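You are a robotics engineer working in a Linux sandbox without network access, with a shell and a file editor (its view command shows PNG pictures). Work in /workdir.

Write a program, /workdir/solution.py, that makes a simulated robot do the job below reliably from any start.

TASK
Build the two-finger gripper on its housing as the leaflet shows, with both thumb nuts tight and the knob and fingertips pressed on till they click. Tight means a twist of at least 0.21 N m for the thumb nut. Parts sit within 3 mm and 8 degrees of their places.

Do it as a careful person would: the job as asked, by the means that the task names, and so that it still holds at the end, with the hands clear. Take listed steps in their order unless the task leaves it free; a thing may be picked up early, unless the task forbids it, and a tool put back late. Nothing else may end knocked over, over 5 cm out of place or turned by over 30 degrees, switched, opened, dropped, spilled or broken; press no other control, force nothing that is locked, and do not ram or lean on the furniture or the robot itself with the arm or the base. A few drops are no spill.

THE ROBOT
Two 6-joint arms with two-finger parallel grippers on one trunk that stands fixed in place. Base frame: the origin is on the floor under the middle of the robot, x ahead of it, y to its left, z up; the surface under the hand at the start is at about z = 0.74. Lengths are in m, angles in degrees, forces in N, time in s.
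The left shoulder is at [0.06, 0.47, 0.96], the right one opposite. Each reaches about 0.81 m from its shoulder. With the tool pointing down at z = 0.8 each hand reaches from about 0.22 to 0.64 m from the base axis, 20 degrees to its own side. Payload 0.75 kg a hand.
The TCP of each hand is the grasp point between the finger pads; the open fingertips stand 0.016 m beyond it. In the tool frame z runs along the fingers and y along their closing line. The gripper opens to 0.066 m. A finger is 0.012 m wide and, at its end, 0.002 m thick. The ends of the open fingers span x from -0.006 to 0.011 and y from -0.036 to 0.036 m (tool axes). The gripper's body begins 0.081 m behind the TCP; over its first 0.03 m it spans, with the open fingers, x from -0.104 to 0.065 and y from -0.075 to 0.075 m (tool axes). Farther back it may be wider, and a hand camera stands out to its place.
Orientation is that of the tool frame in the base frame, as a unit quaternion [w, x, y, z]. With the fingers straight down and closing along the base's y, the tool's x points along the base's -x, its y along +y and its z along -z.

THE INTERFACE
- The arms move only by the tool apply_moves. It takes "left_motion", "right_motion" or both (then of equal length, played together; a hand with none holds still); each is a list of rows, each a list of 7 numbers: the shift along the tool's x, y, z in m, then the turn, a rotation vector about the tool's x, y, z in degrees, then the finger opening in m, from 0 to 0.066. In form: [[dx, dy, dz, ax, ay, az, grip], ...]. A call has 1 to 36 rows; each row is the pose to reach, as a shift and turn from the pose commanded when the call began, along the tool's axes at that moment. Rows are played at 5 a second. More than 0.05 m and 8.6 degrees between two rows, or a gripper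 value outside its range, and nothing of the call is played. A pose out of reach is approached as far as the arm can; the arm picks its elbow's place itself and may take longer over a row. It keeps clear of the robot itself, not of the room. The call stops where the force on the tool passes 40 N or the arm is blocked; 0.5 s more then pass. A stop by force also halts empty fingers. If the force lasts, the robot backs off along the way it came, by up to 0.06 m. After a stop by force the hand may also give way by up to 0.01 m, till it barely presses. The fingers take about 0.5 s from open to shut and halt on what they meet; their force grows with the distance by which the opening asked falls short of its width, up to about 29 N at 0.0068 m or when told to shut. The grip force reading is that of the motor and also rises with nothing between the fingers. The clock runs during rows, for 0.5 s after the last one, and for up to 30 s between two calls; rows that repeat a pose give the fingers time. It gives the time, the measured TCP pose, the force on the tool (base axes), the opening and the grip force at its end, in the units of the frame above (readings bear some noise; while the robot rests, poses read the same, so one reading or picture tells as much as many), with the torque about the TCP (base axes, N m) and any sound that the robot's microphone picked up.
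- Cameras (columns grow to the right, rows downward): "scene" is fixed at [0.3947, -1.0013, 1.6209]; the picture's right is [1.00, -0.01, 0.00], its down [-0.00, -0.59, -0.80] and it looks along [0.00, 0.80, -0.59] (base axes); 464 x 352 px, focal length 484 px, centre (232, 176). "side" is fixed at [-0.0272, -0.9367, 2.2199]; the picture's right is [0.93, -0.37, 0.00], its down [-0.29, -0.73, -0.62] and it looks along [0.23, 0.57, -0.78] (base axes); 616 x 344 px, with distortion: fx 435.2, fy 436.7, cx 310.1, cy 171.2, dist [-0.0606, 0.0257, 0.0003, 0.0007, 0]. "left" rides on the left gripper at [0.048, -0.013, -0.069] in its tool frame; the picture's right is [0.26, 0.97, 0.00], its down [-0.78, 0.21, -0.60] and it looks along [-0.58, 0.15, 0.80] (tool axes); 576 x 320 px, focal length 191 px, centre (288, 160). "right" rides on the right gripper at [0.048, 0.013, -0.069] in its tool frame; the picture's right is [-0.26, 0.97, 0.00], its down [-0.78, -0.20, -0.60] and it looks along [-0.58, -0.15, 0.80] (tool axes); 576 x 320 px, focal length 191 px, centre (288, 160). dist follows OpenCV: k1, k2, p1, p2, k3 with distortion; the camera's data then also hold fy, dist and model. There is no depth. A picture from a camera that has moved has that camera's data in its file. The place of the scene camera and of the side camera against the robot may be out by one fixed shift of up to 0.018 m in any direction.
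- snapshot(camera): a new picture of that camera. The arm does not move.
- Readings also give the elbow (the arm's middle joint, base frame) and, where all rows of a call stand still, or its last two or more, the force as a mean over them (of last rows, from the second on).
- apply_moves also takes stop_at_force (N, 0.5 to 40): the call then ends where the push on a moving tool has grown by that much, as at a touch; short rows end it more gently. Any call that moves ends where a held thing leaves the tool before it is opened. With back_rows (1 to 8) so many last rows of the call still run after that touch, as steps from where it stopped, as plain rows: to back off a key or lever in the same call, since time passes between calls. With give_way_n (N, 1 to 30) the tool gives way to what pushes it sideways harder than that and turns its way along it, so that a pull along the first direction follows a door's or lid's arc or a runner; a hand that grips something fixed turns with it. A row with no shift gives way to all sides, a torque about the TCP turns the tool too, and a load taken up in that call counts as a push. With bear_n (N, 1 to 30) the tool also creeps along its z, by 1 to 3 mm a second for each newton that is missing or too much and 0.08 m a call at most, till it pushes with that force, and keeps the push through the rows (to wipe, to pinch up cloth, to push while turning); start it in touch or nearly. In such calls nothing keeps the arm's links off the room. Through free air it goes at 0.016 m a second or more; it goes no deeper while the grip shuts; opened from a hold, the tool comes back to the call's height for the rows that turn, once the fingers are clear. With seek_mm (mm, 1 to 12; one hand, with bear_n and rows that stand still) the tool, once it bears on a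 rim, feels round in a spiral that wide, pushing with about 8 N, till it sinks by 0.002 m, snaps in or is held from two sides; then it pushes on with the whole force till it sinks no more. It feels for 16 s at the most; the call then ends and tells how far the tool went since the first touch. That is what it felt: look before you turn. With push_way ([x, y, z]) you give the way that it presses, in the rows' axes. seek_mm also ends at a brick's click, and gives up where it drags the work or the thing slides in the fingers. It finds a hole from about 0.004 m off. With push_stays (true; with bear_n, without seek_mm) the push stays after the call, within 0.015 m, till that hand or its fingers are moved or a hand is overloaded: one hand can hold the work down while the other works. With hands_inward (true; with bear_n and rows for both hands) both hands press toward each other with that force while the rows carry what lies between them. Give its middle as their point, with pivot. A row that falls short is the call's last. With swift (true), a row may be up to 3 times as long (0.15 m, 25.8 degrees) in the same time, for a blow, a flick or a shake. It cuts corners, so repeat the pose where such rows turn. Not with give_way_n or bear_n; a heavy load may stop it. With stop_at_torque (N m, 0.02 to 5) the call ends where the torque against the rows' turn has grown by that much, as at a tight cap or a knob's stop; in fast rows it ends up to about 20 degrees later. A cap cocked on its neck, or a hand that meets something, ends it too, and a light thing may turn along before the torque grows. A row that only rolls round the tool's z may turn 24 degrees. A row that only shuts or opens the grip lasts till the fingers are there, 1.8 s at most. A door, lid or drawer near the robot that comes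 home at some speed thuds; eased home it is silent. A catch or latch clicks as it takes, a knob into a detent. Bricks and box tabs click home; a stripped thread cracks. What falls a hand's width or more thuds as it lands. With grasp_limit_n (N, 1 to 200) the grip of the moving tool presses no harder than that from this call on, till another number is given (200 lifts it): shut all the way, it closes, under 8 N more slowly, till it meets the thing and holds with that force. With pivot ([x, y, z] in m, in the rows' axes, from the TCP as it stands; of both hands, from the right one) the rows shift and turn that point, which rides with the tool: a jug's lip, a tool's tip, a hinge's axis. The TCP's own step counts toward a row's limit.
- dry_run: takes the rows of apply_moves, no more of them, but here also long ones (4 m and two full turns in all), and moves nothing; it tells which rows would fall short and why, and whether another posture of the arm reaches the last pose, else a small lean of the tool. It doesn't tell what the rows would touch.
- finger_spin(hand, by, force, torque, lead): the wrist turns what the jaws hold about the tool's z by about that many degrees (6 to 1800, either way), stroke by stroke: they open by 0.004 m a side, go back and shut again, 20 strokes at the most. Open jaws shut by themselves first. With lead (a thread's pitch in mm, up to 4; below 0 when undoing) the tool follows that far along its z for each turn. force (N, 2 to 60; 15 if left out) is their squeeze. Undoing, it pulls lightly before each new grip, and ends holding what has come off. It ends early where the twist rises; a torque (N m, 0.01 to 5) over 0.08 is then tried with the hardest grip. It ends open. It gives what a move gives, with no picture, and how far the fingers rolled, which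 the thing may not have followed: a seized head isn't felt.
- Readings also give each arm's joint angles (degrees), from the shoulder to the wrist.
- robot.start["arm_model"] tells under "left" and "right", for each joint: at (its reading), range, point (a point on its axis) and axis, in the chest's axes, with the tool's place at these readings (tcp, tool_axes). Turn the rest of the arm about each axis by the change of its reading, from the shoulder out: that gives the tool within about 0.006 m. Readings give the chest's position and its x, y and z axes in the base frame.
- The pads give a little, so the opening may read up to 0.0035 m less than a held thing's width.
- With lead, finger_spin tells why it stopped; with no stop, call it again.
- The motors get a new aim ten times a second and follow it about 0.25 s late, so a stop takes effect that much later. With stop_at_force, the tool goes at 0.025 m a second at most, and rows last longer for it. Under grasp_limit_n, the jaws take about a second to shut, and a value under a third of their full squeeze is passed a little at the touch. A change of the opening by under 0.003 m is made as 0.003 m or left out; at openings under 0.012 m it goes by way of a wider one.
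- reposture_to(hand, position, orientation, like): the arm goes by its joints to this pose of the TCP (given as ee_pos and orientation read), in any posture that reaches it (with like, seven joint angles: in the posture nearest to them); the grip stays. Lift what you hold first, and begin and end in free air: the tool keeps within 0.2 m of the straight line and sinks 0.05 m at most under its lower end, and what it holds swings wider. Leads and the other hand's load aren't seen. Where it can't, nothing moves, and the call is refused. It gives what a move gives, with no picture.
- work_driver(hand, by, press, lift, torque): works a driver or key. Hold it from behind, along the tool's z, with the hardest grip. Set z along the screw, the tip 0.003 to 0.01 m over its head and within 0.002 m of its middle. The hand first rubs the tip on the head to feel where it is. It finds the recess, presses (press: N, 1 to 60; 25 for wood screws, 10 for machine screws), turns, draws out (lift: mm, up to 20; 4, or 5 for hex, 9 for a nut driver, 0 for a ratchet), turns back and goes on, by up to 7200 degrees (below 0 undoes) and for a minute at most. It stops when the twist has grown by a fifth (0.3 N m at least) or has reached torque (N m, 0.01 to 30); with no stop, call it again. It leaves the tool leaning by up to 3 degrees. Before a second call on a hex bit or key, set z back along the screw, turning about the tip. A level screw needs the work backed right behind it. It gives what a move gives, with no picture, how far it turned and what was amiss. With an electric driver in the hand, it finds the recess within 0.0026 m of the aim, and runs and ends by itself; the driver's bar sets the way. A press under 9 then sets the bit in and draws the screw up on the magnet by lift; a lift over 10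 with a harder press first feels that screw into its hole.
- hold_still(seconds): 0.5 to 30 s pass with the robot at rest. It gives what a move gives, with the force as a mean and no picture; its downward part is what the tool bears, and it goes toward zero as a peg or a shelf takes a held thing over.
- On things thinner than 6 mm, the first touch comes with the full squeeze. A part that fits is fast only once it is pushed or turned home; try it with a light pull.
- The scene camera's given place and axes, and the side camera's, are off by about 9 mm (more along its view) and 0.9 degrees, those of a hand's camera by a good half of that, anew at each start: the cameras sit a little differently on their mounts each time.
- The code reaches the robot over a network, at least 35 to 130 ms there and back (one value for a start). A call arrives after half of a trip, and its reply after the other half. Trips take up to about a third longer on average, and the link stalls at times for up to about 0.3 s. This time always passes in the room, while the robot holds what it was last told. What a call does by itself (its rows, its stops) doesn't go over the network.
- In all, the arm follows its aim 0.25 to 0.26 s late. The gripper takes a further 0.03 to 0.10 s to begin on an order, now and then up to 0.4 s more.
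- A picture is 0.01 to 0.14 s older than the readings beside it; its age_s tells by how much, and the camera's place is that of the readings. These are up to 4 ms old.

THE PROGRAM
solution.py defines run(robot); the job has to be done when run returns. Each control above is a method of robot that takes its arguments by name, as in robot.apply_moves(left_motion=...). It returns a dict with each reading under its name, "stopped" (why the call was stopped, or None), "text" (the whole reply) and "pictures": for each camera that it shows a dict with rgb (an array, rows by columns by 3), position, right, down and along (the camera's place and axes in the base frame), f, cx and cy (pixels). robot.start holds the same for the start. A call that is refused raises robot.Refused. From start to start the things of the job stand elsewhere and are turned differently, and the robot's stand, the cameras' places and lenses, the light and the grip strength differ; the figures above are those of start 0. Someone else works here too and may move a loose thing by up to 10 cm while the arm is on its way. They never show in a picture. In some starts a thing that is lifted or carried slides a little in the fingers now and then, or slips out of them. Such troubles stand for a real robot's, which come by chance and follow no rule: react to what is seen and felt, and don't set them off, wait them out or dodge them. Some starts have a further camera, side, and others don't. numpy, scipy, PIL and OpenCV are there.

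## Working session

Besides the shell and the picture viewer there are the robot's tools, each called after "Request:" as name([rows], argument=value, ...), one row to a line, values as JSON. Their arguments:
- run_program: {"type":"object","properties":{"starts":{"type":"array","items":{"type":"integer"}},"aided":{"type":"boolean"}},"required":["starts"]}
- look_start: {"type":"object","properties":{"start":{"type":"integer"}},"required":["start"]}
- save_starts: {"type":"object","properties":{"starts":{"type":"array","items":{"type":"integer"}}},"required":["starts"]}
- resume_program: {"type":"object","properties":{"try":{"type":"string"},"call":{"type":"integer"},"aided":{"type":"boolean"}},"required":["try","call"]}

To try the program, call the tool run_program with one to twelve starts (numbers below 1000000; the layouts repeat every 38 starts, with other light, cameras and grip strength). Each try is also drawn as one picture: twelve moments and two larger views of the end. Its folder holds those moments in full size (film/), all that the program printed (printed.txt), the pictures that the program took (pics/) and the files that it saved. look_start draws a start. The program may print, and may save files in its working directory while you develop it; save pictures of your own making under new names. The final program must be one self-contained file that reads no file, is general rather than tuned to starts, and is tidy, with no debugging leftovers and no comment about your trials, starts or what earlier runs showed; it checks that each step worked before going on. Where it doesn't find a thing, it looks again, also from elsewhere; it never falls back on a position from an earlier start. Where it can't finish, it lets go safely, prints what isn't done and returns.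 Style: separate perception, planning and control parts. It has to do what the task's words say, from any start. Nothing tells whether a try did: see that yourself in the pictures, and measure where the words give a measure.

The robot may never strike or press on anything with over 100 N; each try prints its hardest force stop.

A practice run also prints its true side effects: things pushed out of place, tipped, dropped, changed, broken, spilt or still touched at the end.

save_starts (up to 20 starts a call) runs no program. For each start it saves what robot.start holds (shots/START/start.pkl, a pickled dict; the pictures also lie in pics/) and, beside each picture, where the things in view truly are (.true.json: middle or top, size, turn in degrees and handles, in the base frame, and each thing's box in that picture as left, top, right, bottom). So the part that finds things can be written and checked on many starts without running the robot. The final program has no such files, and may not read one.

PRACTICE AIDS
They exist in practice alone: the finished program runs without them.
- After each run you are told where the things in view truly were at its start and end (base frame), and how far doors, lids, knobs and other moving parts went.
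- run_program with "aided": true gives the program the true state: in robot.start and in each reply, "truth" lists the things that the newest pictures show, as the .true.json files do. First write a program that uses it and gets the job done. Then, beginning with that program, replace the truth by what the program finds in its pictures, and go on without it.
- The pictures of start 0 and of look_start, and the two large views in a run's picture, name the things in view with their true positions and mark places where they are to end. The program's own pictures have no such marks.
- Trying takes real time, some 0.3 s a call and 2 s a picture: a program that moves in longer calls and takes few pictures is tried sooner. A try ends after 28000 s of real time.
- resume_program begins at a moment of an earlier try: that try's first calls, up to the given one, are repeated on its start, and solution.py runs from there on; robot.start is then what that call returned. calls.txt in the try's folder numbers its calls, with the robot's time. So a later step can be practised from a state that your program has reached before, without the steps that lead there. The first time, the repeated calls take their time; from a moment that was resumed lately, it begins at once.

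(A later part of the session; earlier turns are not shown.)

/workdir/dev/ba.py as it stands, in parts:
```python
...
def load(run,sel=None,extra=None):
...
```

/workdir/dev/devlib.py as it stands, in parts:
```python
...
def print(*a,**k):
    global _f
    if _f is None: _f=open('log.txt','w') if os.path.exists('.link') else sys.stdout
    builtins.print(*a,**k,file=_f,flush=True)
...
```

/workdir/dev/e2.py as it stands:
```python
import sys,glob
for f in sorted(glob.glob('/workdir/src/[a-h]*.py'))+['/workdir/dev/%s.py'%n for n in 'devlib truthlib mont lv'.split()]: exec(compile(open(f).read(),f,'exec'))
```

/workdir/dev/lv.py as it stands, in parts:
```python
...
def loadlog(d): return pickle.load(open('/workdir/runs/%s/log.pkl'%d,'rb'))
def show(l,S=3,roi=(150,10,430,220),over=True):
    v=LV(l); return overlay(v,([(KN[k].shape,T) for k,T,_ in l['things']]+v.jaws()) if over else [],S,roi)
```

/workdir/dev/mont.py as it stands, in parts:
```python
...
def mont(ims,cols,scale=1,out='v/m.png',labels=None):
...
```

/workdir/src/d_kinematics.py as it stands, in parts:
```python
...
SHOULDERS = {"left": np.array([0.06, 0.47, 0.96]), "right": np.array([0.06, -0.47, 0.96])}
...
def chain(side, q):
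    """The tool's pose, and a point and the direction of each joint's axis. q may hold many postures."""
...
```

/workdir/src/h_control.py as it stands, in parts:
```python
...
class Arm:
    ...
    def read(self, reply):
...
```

```bash
cd /workdir; grep -v '^  see' runs/020_start15/log.txt | cut -c1-400
```

```text
INSTALL driver board left lean 0 w 0.04 cost 3.1
  closed 38.9 24.7 [-1.4   0.07  0.92 -0.1   0.09  0.08]
  in hand [-0.68 -0.07 -0.02 -0.04  0.44  0.09] opening 38.9
  entry [-0.46  0.02  1.03 -0.24 -0.01  0.01]
  lower 19.4/1(0.7,0.2)12 19.3/3(0.8,0.4)12
  SEEK [ 1.2   0.06  0.49  0.75 -0.43  0.58] the left tool went since the first touch: [-0.0013, 0.0002, -0.0199] stopped in row 2 (left hand): it sank and bears again, or is held from two sides; the commanded pose is now the measured one stopped in row 2 (left hand): it sank and bears again, or is held from two sides; the commanded pose is now the measured one 8.4 s [-2.7  1.5  3.6]
  DOWN driver board [-1.07 -1.01 -0.21 -0.59  0.39 -0.47] tool [-1.01 -1.06]
  SEATED driver board [ 0.04 -0.31 -0.56  0.45  0.07  0.01] 0.62
INSTALL capacitor left lean -15 w 0.016 cost 3.2
  closed 14.8 25.4 [-0.09 -0.25  0.49 -0.07 -0.03 -0.01]
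  in hand [ 0.11  0.21  0.01 -0.14  0.15  0.05] opening 14.8
  entry [-0.47  0.2  -0.61  0.07  0.03  0.05]
  lower 20.4/0(1.2,-0.2)2 16.5/-1(0.2,-0.5)2 13.1/-1(0.2,0.1)2 12.2/2(0.7,-0.7)2 11.8/4(0.7,-1.0)3 5.6/0(0.2,-0.3)3 4.5/1(0.7,-0.7)3 1.0/0(0.5,-0.1)1 -0.2/2(0.5,-0.5)6 -0.5/4(0.7,-1.2)15
  DOWN capacitor [-0.   -0.54 -0.37 -0.34 -0.06  0.08] tool [ 0.35 -0.26]
  SEATED capacitor [ 0.02 -0.02 -0.01  0.03  0.03  0.  ] 0.67
INSTALL motor left lean 0 w 0.032 cost 0.6
  closed 31.1 25.2 [ 0.14 -1.21  0.27  0.03 -0.06  0.1 ]
  in hand [ 0.25  0.09  0.03  0.11 -0.1  -0.01] opening 31.1
  entry [-0.44  0.16  0.14  0.05 -0.03 -0.  ]
  lower 26.3/1(0.4,-0.7)1 23.3/0(-0.2,0.0)0 20.9/1(0.5,0.0)0 .. 14.0/1(-0.1,0.0)1 10.9/0(-0.4,0.4)1 8.6/1(-0.3,-0.2)2 6.2/1(-0.3,0.0)3 3.4/1(-0.0,0.1)1 0.0/-0(-0.2,0.3)1 -0.8/2(-0.2,-0.1)2 -1.0/4(0.1,-0.2)10
  DOWN motor [ 0.27 -0.53 -0.47  0.06  0.05  0.04] tool [-0.6  -0.03]
  stiff (1, 0, 0) 0:-0.7/-9.0N 2:-0.5/-14.6N 4:-0.3/-16.7N 6:-0.1/-17.8N 0:-0.6/6.3N -2:-0.7/10.3N -4:-1.1/11.8N -6:-2.3/13.4N 0:-2.1/-7.8N
  stiff (0, 1, 0) 0:0.6/0.5N 2:0.6/0.4N 4:0.6/-0.5N 6:0.9/-0.7N 0:0.7/1.5N -2:0.0/1.1N -4:-0.1/1.7N -6:-0.4/3.4N 0:-0.3/1.6N
  SEATED motor [ 0.03 -0.12 -0.15  0.2  -0.04  0.  ] 0.79
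INSTALL dowel pin left lean 8 w 0.01 cost 0.6
  closed 8.9 25.1 [ 0.91 -0.83  1.19 -0.34 -0.31 -0.19]
  in hand [ 0.83  0.03  0.12 -0.21 -0.9  -0.02] opening 8.9
  entry [ 0.07  0.12  0.54  0.04 -0.15 -0.21]
  lower 13.6/2(0.2,-0.4)2 11.9/2(0.1,-0.6)6 11.6/5(0.7,-0.9)10
  SEEK [-0.82  0.19 -0.37  0.12  0.05  0.24] the left tool went since the first touch: [-0.0001, 0.0004, -0.0109] stopped in row 2 (left hand): it sank and bears again, or is held from two sides; the commanded pose is now the measured one stopped in row 2 (left hand): it sank and bears again, or is held from two sides; the commanded pose is now the measured one 2.7 s [-2.1  5.7  0.5]
  DOWN dowel pin [ 0.8  -0.83  0.45  0.03  0.11 -0.19] tool [-1.2  -0.03]
  SEATED dowel pin [-0.01 -0.04 -0.39  0.05 -0.03  0.  ] 0.69
INSTALL dowel pin left lean 15 w 0.01 cost 7.0
  closed 8.9 25.0 [ 0.04 -0.08 -0.19 -0.05 -0.1   0.11]
  in hand [ 0.17  0.18 -0.05 -0.2  -0.46  0.03] opening 8.9
  entry [-0.47  0.41 -0.5   0.18  0.23  0.05]
  lower 15.3/2(-0.1,-0.1)2 12.9/2(0.0,-0.2)2 10.8/3(0.6,-0.5)4 10.3/5(0.9,0.1)6
  SEEK [-0.36 -0.43  2.28  1.16  1.24 -0.04] the left tool went since the first touch: [-0.0007, 0.0011, -0.0017] stopped in row 2 (left hand): it sank and bears again, or is held from two sides; the commanded pose is now the measured one stopped in row 2 (left hand): it sank and bears again, or is held from two sides; the commanded pose is now the measured one 16.6 s [-5.8  7.3  0.1]
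  DOWN dowel pin [-0.46  0.91 -1.79 -1.34 -1.26  0.17] tool [-0.6   0.25]
  SEATED dowel pin [-0.03  0.03  0.18 -0.03 -0.06 -0.  ] 0.74
INSTALL rack guide left lean 0 w 0.056 cost 0.5
  closed 55.5 25.1 [ 0.48 -0.7   0.2  -0.23 -0.17 -0.11]
  in hand [ 0.13 -0.02 -0.13  0.02 -0.13 -0.1 ] opening 55.5
  entry [ 0.47 -0.31 -0.48  0.02  0.07  0.03]
  lower 52.4/2(0.0,-0.2)-0 49.4/2(0.5,-0.3)2 47.7/3(0.3,0.6)7 47.5/5(0.4,0.7)10
  SEEK [-0.56 -0.77 -0.33 -0.97  0.28  0.01] the left tool went since the first touch: [0.0001, 0.0, -0.0472] stopped in row 2 (left hand): it sank and bears again, or is held from two sides; the commanded pose is now the measured one stopped in row 2 (left hand): it sank and bears again, or is held from two sides; the commanded pose is now the measured one 6.2 s [-1.5  2.7 -0.2]
  DOWN rack guide [ 0.27  0.08  0.3   0.76 -0.32 -0.  ] tool [0.08 0.27]
  SEATED rack guide [ 0.08  0.02  0.41 -0.47 -0.23 -0.08] 0.69
INSTALL pinion left lean 0 w 0.012 cost 0.3
  closed 11.1 25.0 [-0.02  0.18  0.43  0.05  0.11 -0.09]
  in hand [ 0.58 -0.1   0.2  -0.3  -0.01  0.11] opening 11.1
  entry [-0.07 -0.3   0.15  0.28  0.15 -0.22]
  lower 22.2/3(0.1,-0.2)-1 19.7/3(0.5,-1.1)-1 16.8/2(0.8,-0.9)5 .. 12.8/3(-0.2,-0.2)1 10.9/4(1.0,-1.0)2 8.9/5(1.1,-1.5)2 6.7/5(0.7,-1.5)0 4.5/5(1.0,-1.2)2 0.9/4(0.7,-1.0)3 -0.1/6(0.8,-0.8)5 -0.2/8(0.9,-1.0)10
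  DOWN pinion [-0.16 -0.43  0.21  0.15  0.01  0.07] tool [-0.32 -0.33]
  SEATED pinion [ 0.   -0.06 -0.17  0.12  0.04 -0.02] 0.67
INSTALL rack right lean 15 w 0.014 cost 1.8
  closed 13.3 25.2 [ 0.98  0.46  0.44  0.04 -0.38  0.11]
  in hand [ 0.36 -0.01  0.21  0.22 -0.53  0.12] opening 13.3
  entry [ 0.19  0.38  0.69 -0.09 -0.26  0.04]
  lower 13.8/2(0.6,0.4)2 10.7/1(0.2,-0.4)1 8.8/2(0.9,0.8)1 5.9/2(0.8,1.1)1 2.1/0(0.8,-0.2)-1 0.7/1(0.6,0.3)0 -0.2/3(0.8,1.0)7 -0.3/5(0.9,1.0)8
  DOWN rack [-0.62  2.08 -0.01  0.08 -0.02  0.1 ] tool [-2.02  0.61]
  SEATED rack [-0.23 -0.39  1.57  0.15 -0.2   0.44] 0.62
INSTALL rack left lean 0 w 0.014 cost 0.1
  closed 13.3 25.1 [-0.28  0.31 -0.51  0.03 -0.11  0.08]
  in hand [ 0.55 -0.09  0.14 -0.1  -0.56 -0.15] opening 13.3
  entry [ 0.32 -0.34  1.17 -0.05 -0.06 -0.09]
  lower 10.9/-0(0.1,-0.3)1 7.7/-1(-0.0,0.0)-2 4.6/-1(0.4,-0.4)2 1.2/-1(-0.1,0.2)0 0.2/1(0.8,-0.9)7 0.1/4(0.9,-0.8)5
  DOWN rack [ 0.38 -1.25  0.14 -0.05  0.01 -0.02] tool [-1.25  0.38]
  SEATED rack [ 0.16  0.17  1.48  0.07 -0.02 -0.08] 0.64
INSTALL cover left lean 0 w 0.056 cost 4.2
  closed 55.5 24.7 [-1.02  0.55  0.05  0.11  0.21  0.31]
  in hand [ 0.62 -0.01  0.06 -0.52 -0.3   0.11] opening 55.5
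  entry [ 0.04  0.18  0.82 -0.1  -0.07 -0.08]
  lower 24.1/-2(-0.3,0.1)-0 22.4/1(0.0,0.3)0 19.5/0(0.3,-0.4)-0 18.6/2(0.3,-0.7)3 13.6/-0(0.2,0.2)-0 10.2/-1(0.4,0.4)1 7.9/0(0.3,0.4)1 3.7/-1(-0.1,0.9)-1 3.3/2(0.1,0.3)2 0.2/1(0.4,0.2)9 0.1/4(0.5,0.1)11
  DOWN cover [ 0.07 -0.65 -0.19  0.02 -0.13 -0.14] tool [-0.65  0.07]
  SEATED cover [-0.11  0.    0.5   0.1  -0.27 -0.06] 0.73
INSTALL guide bush left lean -22 w 0.022 cost 11.7
  closed 20.4 25.3 [-0.62 -0.3   0.81 -0.34  0.31 -0.03]
  in hand [ 0.09  0.19  0.04  0.09 -0.06 -0.01] opening 20.4
  entry [ 0.07 -0.48 -0.93 -0.2  -0.04 -0.11]
  lower 25.2/-1(0.5,0.6)2 23.1/0(1.4,-0.2)2 19.4/-1(1.1,0.2)-2 16.0/-1(-0.3,0.1)2 12.6/-1(0.5,-0.7)2 8.8/-1(0.1,-0.1)2 6.6/0(0.6,-0.0)1 3.0/-1(-0.1,-0.6)2 -0.9/-1(-0.3,0.1)5 -0.6/3(0.7,-0.9)11 -0.7/5(1.0,-1.3)12
  DOWN guide bush [-0.07  0.15 -0.88 -0.43 -0.04  0.02] tool [-0.45  0.11]
  SEATED guide bush [-0.05 -0.01  0.35 -0.03  0.02  0.  ] 0.84
INSTALL knob right lean 15 w 0.022 cost 3.5
  closed 21.1 24.9 [-0.95 -1.16  0.47 -0.29  0.45 -0.03]
  in hand [ 1.43 -0.17  0.52 -0.26 -0.63 -0.09] opening 21.1
  entry [-0.21  0.08 -1.14 -0.05  0.28 -0.07]
  lower 10.4/1(0.3,0.9)1 6.6/-1(1.3,0.3)11 6.5/2(1.5,0.5)9 .. 1.8/10(2.0,2.0)15 1.2/12(2.4,1.9)16heard: snap 0.9/14(2.6,2.1)18 0.7/17(2.9,2.3)17 0.3/19(3.0,2.5)17 -0.5/20(3.1,3.3)17 -1.4/22(3.6,3.7)17 -2.7/23(3.8,3.9)17
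  DOWN knob [ 0.63  2.45 -2.95 -0.26  0.01  0.28] tool [-1.69  0.71]
  SEATED knob [-0.04 -0.14  0.44  0.04 -0.02  0.  ] 0.75
INSTALL washer right lean 8 w 0.023 cost 1.3
  closed 21.8 25.0 [-0.02 -0.32 -0.24 -0.28  0.12 -0.1 ]
  in hand [ 1.74 -0.03  0.54 -0.05 -0.59  0.07] opening 21.8
  entry [ 0.05 -0.36  0.25 -0.19  0.36 -0.08]
  lower 14.2/4(0.3,0.6)-2 10.7/3(0.2,0.6)2 10.7/5(0.1,0.9)-1 12.1/9(0.9,2.0)-1
  SEEK [-4.3  -2.64 -0.12 -1.12  0.89  0.05] the right tool went since the first touch: [0.0002, -0.0022, -0.01] None 18.3 s [ 1.4 -3.   8.2]
  DOWN washer [ 3.98  3.57  0.2   0.96 -0.72  0.05] tool [-5.3  -0.33]
  SEATED washer [0. 0. 0. 0. 0. 0.] 0.35
INSTALL washer left lean 0 w 0.023 cost 0.5
  closed 21.8 24.5 [ 0.09 -0.28  0.95 -0.07 -0.31  0.21]
  in hand [ 0.5   0.04  0.11 -0.14 -0.14 -0.01] opening 21.8
  entry [-0.58 -0.2  -0.23 -0.48 -0.14  0.04]
  lower 11.0/0(-0.4,-0.1)-1 8.3/0(-0.5,0.6)3 6.3/1(-0.4,0.7)1 2.8/-0(-0.5,0.7)1
  DOWN washer [-0.19  0.13  2.73  0.28  0.29 -0.07] tool [ 0.23 -0.06]
  SEATED washer [-0.14  0.02 -0.66  0.02 -0.04 -0.  ] 0.71
INSTALL thumb nut right lean 8 w 0.027 cost 0.4
  closed 26.6 24.7 [-0.02  0.53  0.75  0.07 -0.31 -0.06]
  in hand [-0.16 -0.05  0.27 -0.07  0.84 -0.02] opening 26.6
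  entry [-0.55  0.47  0.83  0.31 -0.07  0.03]
  lower 6.5/1(0.9,-0.6)0 5.5/2(0.7,-0.3)12 5.4/5(1.0,-0.1)15
  DOWN thumb nut [ 0.08  1.01  5.61 -0.57 -0.08  0.17] tool [-1.77  0.4 ]
  spin fingers rolled: 565.0 strokes: 7 ['stopped', 'text', 'time', 'chest position', 'chest axes', 'fingers rolled', 'strokes', 'pictures'] [ -0.54   2.68  17.81 -10.81 -23.03 167.4 ] 0.0659 702.8
  nut z 100.75176489096371
  spin stopped: the force on the tool changed by as much as was asked; the commanded pose is now the measured one fingers rolled: 10.0 strokes: 2 ['stopped', 'text', 'time', 'chest position', 'chest axes', 'fingers rolled', 'strokes', 'pictures'] [-31.67 -52.05 -99.82  70.46 163.9   11.03] 0.0659 753.6
  nut z 100.72965987587915
  SEATED thumb nut [ 0.34 -0.23  3.58  0.33  0.54 -0.  ] 0.58
INSTALL thumb nut right lean 36 w 0.027 cost 10.5
travel stopped w: [0.206, -0.2829, 1.1539]
right joints allow a turn about the tool's z of: [30.0, -310.0]
chest position: [-0.0001, -0.0002, 0.96]
chest axes: [[1.0, 0.0, 0.0], [0.0, 1.0, 0.0], [0.0, 0.0, 1.0]]
stopped in row 3 (right hand): the held thing left the tool; the commanded pose is now the measured one
  closed 27.0 24.8 [-0.19 -0.68 -1.19  0.2  -0.06 -0.25]
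  in hand [ 0.3   0.01  0.39 -0.16  0.5   0.03] opening 27.0
  entry [-0.34  0.01  0.6   0.36 -0.01 -0.07]
  lower 6.0/0(0.6,-0.1)-2 5.2/2(0.7,-0.3)7 5.3/4(0.7,-0.3)5 5.2/7(0.8,-0.2)8
  DOWN thumb nut [ 0.28  0.75  5.95 -0.43  0.09  0.04] tool [-4.17  0.08]
  spin fingers rolled: 154.0 strokes: 6 stopped: the arm has no room for the strokes ['stopped', 'text', 'time', 'chest position', 'chest axes', 'fingers rolled', 'strokes', 'pictures'] [  1.56   5.43   2.61 -49.76 -86.11 135.04] 0.0278 833.9
  nut z 103.41345232092816
  SEATED thumb nut [ 0.03  0.14  3.06 -0.08  0.03  0.  ] 0.77
INSTALL finger right lean -8 w 0.02 cost 4.1
  closed 19.2 24.9 [ 0.45  0.03 -1.04 -0.01 -0.44 -0.07]
  in hand [ 0.01  0.01 -0.32 -0.23  0.11 -0.23] opening 19.2
  entry [ 0.26  0.04 -0.37 -0.04 -0.03  0.12]
  lower 19.7/3(0.2,0.3)-0 17.1/3(0.5,0.6)5 17.0/5(0.9,1.4)12
  SEEK [-3.74 -6.66  1.56 -1.39  0.96 -0.18] the right tool went since the first touch: [0.0015, 0.0011, -0.0035] None 18.6 s [-2.8 -1.5 12.3]
  DOWN finger [ 1.44  5.32 -2.13  1.08 -1.    0.17] tool [4.87 1.42]
  SEATED finger [-0.45  0.05 -0.39  0.53 -1.85 -0.24] 0.59
INSTALL finger right lean -36 w 0.008 cost 14.2
  closed 7.0 24.5 [-0.72 -0.16 -0.32  0.16  0.05  0.01]
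  in hand [-0.52 -0.01 -0.59 -0.03  0.55  0.08] opening 7.0
Traceback (most recent call last):
  File "solution.py", line 1454, in run
    for seat in SEATS: job.install(seat)
                       ~~~~~~~~~~~^^^^^^
  File "solution.py", line 1401, in install
    self.fit(part, seat, plan, arm)
    ~~~~~~~~^^^^^^^^^^^^^^^^^^^^^^^
  File "solution.py", line 1338, in fit
    cell.travel(arm, goal(seat.entry + 16 * MM)())
    ~~~~~~~~~~~^^^^^^^^^^^^^^^^^^^^^^^^^^^^^^^^^^^
  File "solution.py", line 1254, in travel
    raise Setback("no free way for the hand")
<run_path>.Setback: no free way for the hand
```

View /workdir/runs/020_start15/film.png

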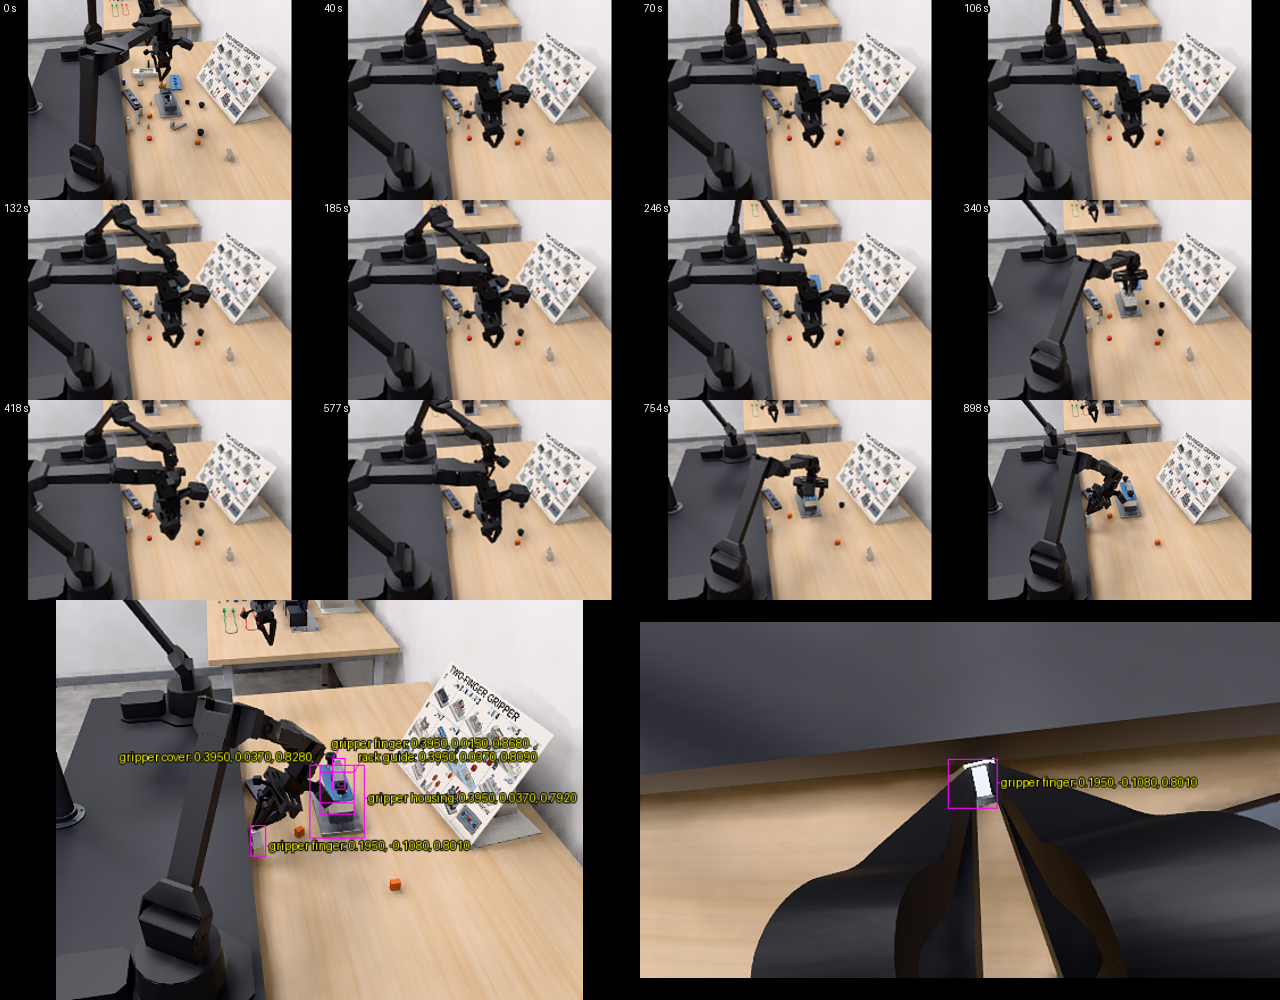

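```bash
cd /workdir && cat > /tmp/a.py <<'E'
exec(open('dev/e2.py').read())
L=loadlog('020_start15')
print([(i,l['tag']) for i,l in enumerate(L) if i>75])
E
python3 /tmp/a.py
```

```text
[(76, 'hover'), (77, 'near'), (78, 'lifted'), (79, 'over'), (80, 'entry'), (81, 'down'), (82, 'left'), (83, 'hover'), (84, 'near'), (85, 'lifted'), (86, 'over'), (87, 'entry'), (88, 'down'), (89, 'left'), (90, 'hover'), (91, 'near'), (92, 'lifted'), (93, 'over'), (94, 'entry'), (95, 'down'), (96, 'left'), (97, 'hover'), (98, 'near'), (99, 'lifted'), (100, 'over'), (101, 'entry'), (102, 'down'), (103, 'left'), (104, 'hover'), (105, 'near'), (106, 'lifted'), (107, 'over'), (108, 'entry'), (109, 'down'), (110, 'spun'), (111, 'spun'), (112, 'left'), (113, 'hover'), (114, 'near'), (115, 'lifted'), (116, 'over'), (117, 'entry'), (118, 'down'), (119, 'spun'), (120, 'left'), (121, 'hover'), (122, 'near'), (123, 'lifted'), (124, 'over'), (125, 'entry'), (126, 'down'), (127, 'left'), (128, 'hover'), (129, 'near'), (130, 'lifted')]
```

```bash
cd /workdir && cat > /tmp/a.py <<'E'
exec(open('dev/e2.py').read())
L=loadlog('020_start15')
idx=[87,88,89,92,94,95,96,101,103,109,110,112]
ims=[show(L[i],2.5,(170,20,410,200),True) for i in idx]
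mont(ims,3,labels=['%d %s'%(i,L[i]['tag']) for i in idx])
E
python3 /tmp/a.py
```

```text
(no output)
```

View /workdir/v/m.png

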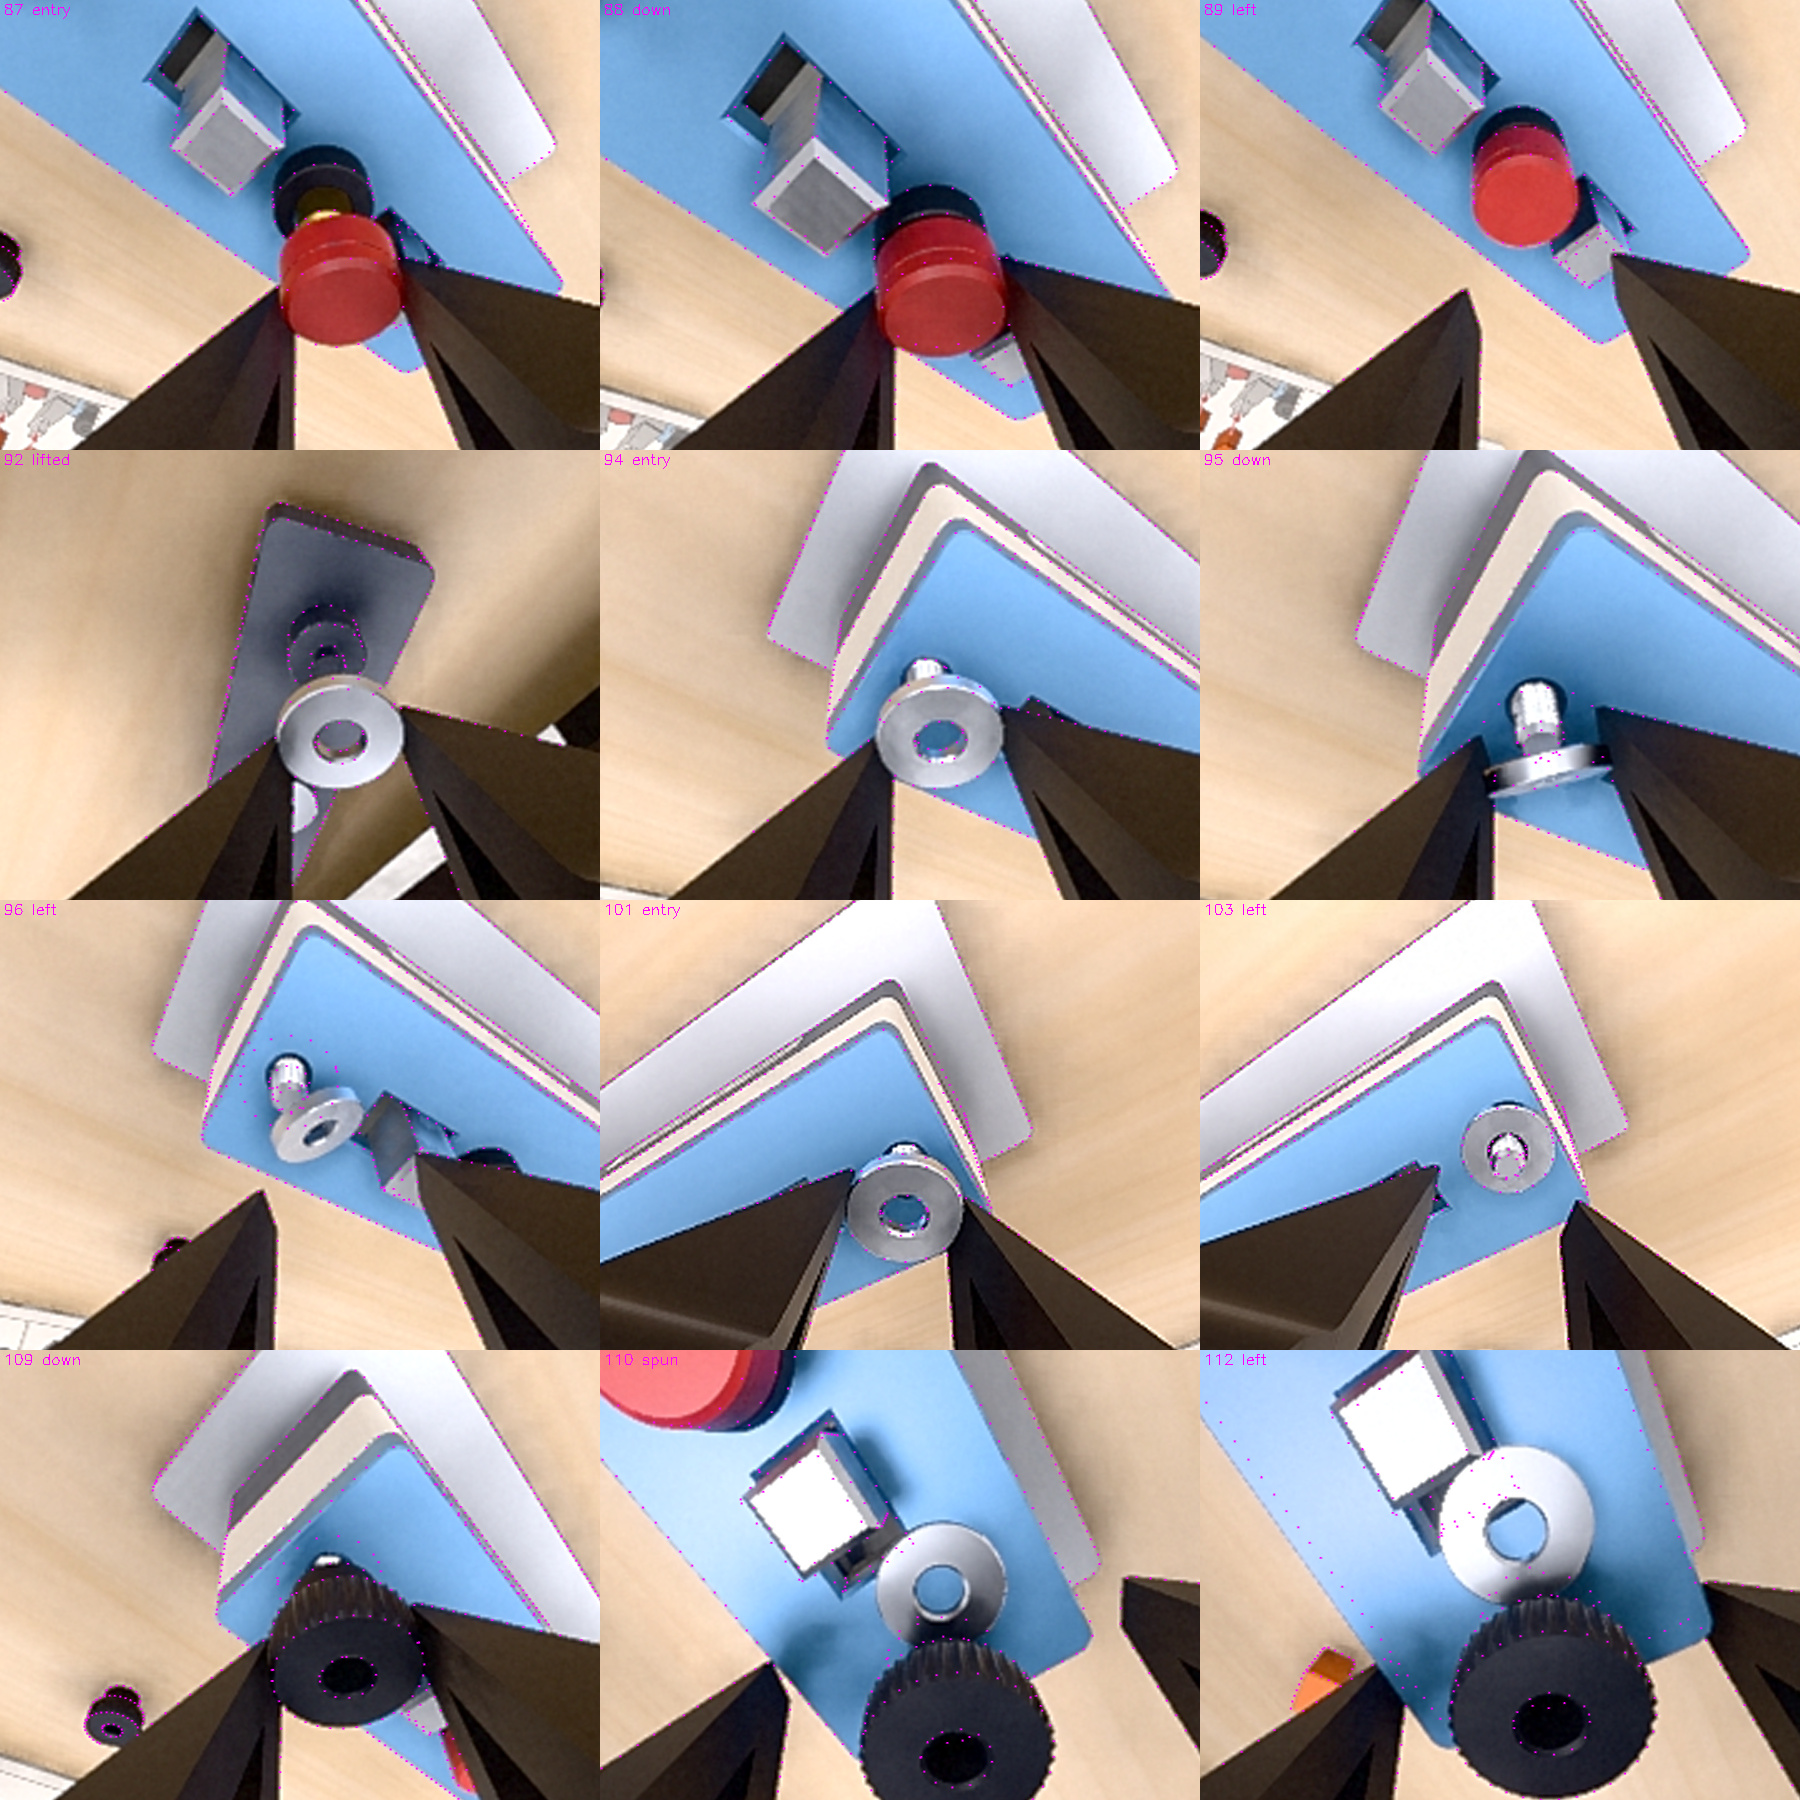

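```bash
cd /workdir && cat > dev/t21.py <<'E'
exec(open('dev/e2.py').read())
D=pickle.load(open('runs/020_start15/slack.pkl','rb'))
side=np.array([d[0]=='left' for d in D]); q=np.array([d[1] for d in D]); aim=np.array([d[2] for d in D]); ways=np.array([d[3] for d in D]); n=np.array([d[4] for d in D])
off=q-aim
T,pts,ax=chain('left',q)
S=SHOULDERS['left']; w=np.radians(q[:,0]); rad=np.c_[np.cos(w),np.sin(w),0*w]
re=((pts[:,2]-S)*rad).sum(1); rw=((pts[:,3]-pts[:,2])*rad).sum(1); rt=((T[:,:3,3]-pts[:,3])*rad).sum(1)
print(len(D))
for j,names in ((0,[]),(1,[re,rw,rt]),(2,[rw,rt]),(3,[]),(4,[rt]),(5,[])):
  for sd in (0,1):
    m=(ways[:,j]!=0)&(side==sd)
    B=np.c_[np.ones(len(q)),np.array(names).T] if names else np.ones((len(q),1))
    A=np.c_[B,-ways[:,j,None]*B][m]; y=off[m,j]
    wt=np.ones(len(y))
    for _ in range(10):
        c=np.linalg.lstsq(A*wt[:,None],y*wt,rcond=None)[0]; r=y-A@c; wt=1/np.sqrt(1+(r/(2*1.48*np.median(abs(r))))**2)
    print(j,sd,m.sum(),'fw',(ways[m,j]>0).sum(),c,'mad %.3f sd %.3f'%(1.48*np.median(abs(r)),r.std()))
np.set_printoptions(linewidth=200)
for i in range(len(D)):
    if not side[i]: print(i,n[i],q[i].round(1),off[i],ways[i].astype(int),'%.3f'%(re+rw+rt)[i]) if 175<i<230 else None
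E
python3 dev/t21.py
```

```text
296
0 0 43 fw 23 [-0.02  0.15] mad 0.125 sd 0.175
0 1 55 fw 28 [-0.04  0.17] mad 0.119 sd 0.119
1 0 70 fw 47 [ 0.36 -5.14  9.8  -6.01 -0.25  9.6  -3.69 -0.93] mad 0.416 sd 0.590
1 1 126 fw 95 [ 0.24  3.7   1.83  0.92  0.96  1.61 -0.6   4.06] mad 0.200 sd 0.279
2 0 77 fw 39 [ 0.01  1.03 -0.58 -0.2   2.68 -1.52] mad 0.396 sd 0.424
2 1 126 fw 72 [ 0.22 -0.02  2.48  0.38 -0.2  -1.29] mad 0.314 sd 0.353
3 0 61 fw 33 [-0.06  0.04] mad 0.259 sd 0.417
3 1 76 fw 43 [0.03 0.05] mad 0.167 sd 0.175
4 0 96 fw 32 [0.12 0.81 0.2  0.51] mad 0.268 sd 0.303
4 1 164 fw 52 [ 0.1   0.43  0.26 -0.91] mad 0.253 sd 0.257
5 0 69 fw 31 [-0.06  0.06] mad 0.378 sd 0.438
5 1 98 fw 48 [0.06 0.08] mad 0.220 sd 0.212
194 11 [  47.2   22.3  118.2   20.3   40.8 -104.6] [ 0.03  0.37  0.6  -0.28  0.21  0.3 ] [ 1  1 -1  1 -1 -1] 0.362
195 2 [  46.8   23.6  118.4   21.4   39.6 -106.1] [ 0.22  0.09 -0.19 -0.22  0.24  0.33] [ 0  1  0  1 -1 -1] 0.361
196 3 [  47.3   26.3  118.3   22.4   37.6 -107.2] [-0.07  0.19  0.61 -0.35  0.39  0.27] [ 0  1  0  1 -1 -1] 0.361
197 1 [  46.7   26.8  118.5   23.2   36.7 -108.5] [ 0.1   0.06 -0.19 -0.13  0.2  -0.01] [-1  1  1  1 -1 -1] 0.361
198 1 [  47.3   26.9  118.6   22.6   36.6 -107.7] [-0.18  0.29  0.31 -0.22 -0.09  0.05] [ 1  1  1 -1 -1  1] 0.360
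199 1 [  47.4   26.9  118.5   22.8   36.4 -107.6] [ 0.12  0.27  0.41 -0.47  0.12  0.22] [ 1  0  0  1 -1  1] 0.361
200 4 [  47.4   22.1  118.4   20.5   40.3 -104.8] [-0.05  1.99  0.9   0.02 -0.43 -0.27] [ 0 -1  0 -1  1  1] 0.363
201 13 [58.  48.8 47.8 -2.2 69.1 -1.4] [-0.07  0.48  0.56  0.02  0.    0.12] [ 0  1  1  0 -1  0] 0.613
202 1 [57.8 49.  47.4 -2.5 69.2 -1.6] [0.25 0.45 1.04 0.21 0.23 0.2 ] [-1  1 -1 -1  0 -1] 0.614
203 1 [57.8 49.7 47.  -2.7 69.  -1.6] [ 0.19  0.35  1.29 -0.04 -0.27  0.3 ] [ 0  1 -1 -1 -1  0] 0.615
204 1 [57.7 49.8 47.4 -2.5 68.4 -1.6] [ 0.2   3.25 -0.5   0.08  0.38  0.28] [ 0  0  1  1 -1  0] 0.615
205 1 [57.8 50.  47.3 -2.8 68.4 -1.9] [-0.15  0.4   0.79  0.04 -0.13 -0.06] [ 1  1  0 -1  0 -1] 0.615
206 4 [57.7 50.4 43.2 -2.6 72.4 -2. ] [ 0.01  3.18  0.33  0.05  0.21 -0.08] [ 0 -1 -1  0  1  0] 0.617
207 9 [ 69.   49.4  60.6   5.3  66.6 -68.8] [-0.18  0.46 -0.23 -0.27  0.23  0.3 ] [ 0  1  1  1 -1 -1] 0.561
208 2 [ 68.8  50.   61.7   6.   64.8 -69.8] [ 0.03  0.42  0.15  0.01  0.03 -0.16] [ 0  0  1  0 -1  0] 0.559
209 2 [ 69.2  52.   60.7   5.7  64.2 -69.4] [-0.23  0.66  0.13 -0.02  0.98 -0.14] [ 0  1  0  0 -1  0] 0.561
210 1 [ 68.9  52.   61.4   5.8  62.9 -69.9] [ 0.11  2.8  -0.59 -0.33  0.61  0.15] [-1  0  1  1 -1 -1] 0.562
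211 1 [ 69.2  52.   61.8   5.8  62.7 -69.6] [-0.24  2.68 -0.13 -0.3   0.29 -0.06] [ 1  0  1  0 -1  1] 0.561
212 1 [ 69.3  52.   61.7   5.8  62.6 -69.5] [-0.12  2.67  0.24 -0.37  0.27  0.17] [ 1  0  0  0 -1  1] 0.561
213 4 [ 69.3  49.2  61.3   5.4  65.8 -69.1] [-0.03  2.71  1.09 -0.1  -0.35 -0.29] [ 0 -1 -1  0  1  0] 0.561
214 10 [54.9 42.5 60.  -3.9 69.5 10.7] [ 0.23  0.88 -1.03 -0.15  0.85  0.01] [ 0  1  1 -1 -1  1] 0.568
215 1 [54.6 42.6 61.5 -4.2 68.1 10.6] [ 0.2   3.15 -0.6  -0.17  0.45  0.26] [-1  0  1 -1 -1 -1] 0.565
216 1 [54.5 42.6 61.8 -3.7 67.5 10. ] [-0.09  0.52 -0.39  0.03  0.3  -0.27] [-1  0  1  1 -1 -1] 0.566
217 1 [54.5 42.8 62.  -4.  67.3 10.5] [-0.15  3.16 -0.84  0.04  0.87 -0.25] [ 0  1  1 -1 -1  1] 0.565
218 1 [54.5 42.7 62.4 -3.8 66.7 10.3] [-0.31  1.17 -0.    0.07  0.15 -0.17] [ 0  0  1  1 -1 -1] 0.566
219 1 [54.6 42.8 62.4 -4.2 66.7 10.6] [-0.26  1.24 -0.29  0.01  0.48 -0.27] [ 1  0  0 -1  0  1] 0.566
220 1 [54.6 42.8 62.7 -4.2 66.2 10.6] [ 0.06  1.39 -0.22 -0.33  0.28 -0.18] [ 0  0  1  0 -1  0] 0.566
221 4 [55.1 41.3 60.9 -3.8 68.2 11. ] [0.67 3.03 0.52 0.09 0.44 0.81] [ 0 -1 -1  0  1  0] 0.570
222 17 [  1.  -29.3 123.6  -2.6  74.4   1.7] [ 0.22  1.05  0.14 -0.23 -0.33  0.03] [-1 -1  1  1  1 -1] 0.244
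```

```bash
cd /workdir && cat > /tmp/a.py <<'E'
exec(open('dev/e2.py').read())
L=loadlog('020_start15')
idx=[118,120,124,125,126,127]
ims=[show(L[i],2.5,(170,20,410,220),True) for i in idx]
mont(ims,3,labels=['%d %s'%(i,L[i]['tag']) for i in idx])
E
python3 /tmp/a.py; grep snapshot runs/020_start15/calls.txt | sed -n '83p;90p;104p'; ls runs/020_start15 pics start0
```

```text
428 459.8 s snapshot
468 502.4 s snapshot
532 587.3 s snapshot
pics:

runs/020_start15:
calls.txt
film
film.png
log.pkl
log.txt
pics
printed.txt
slack.pkl
solution.py

start0:
pics
```

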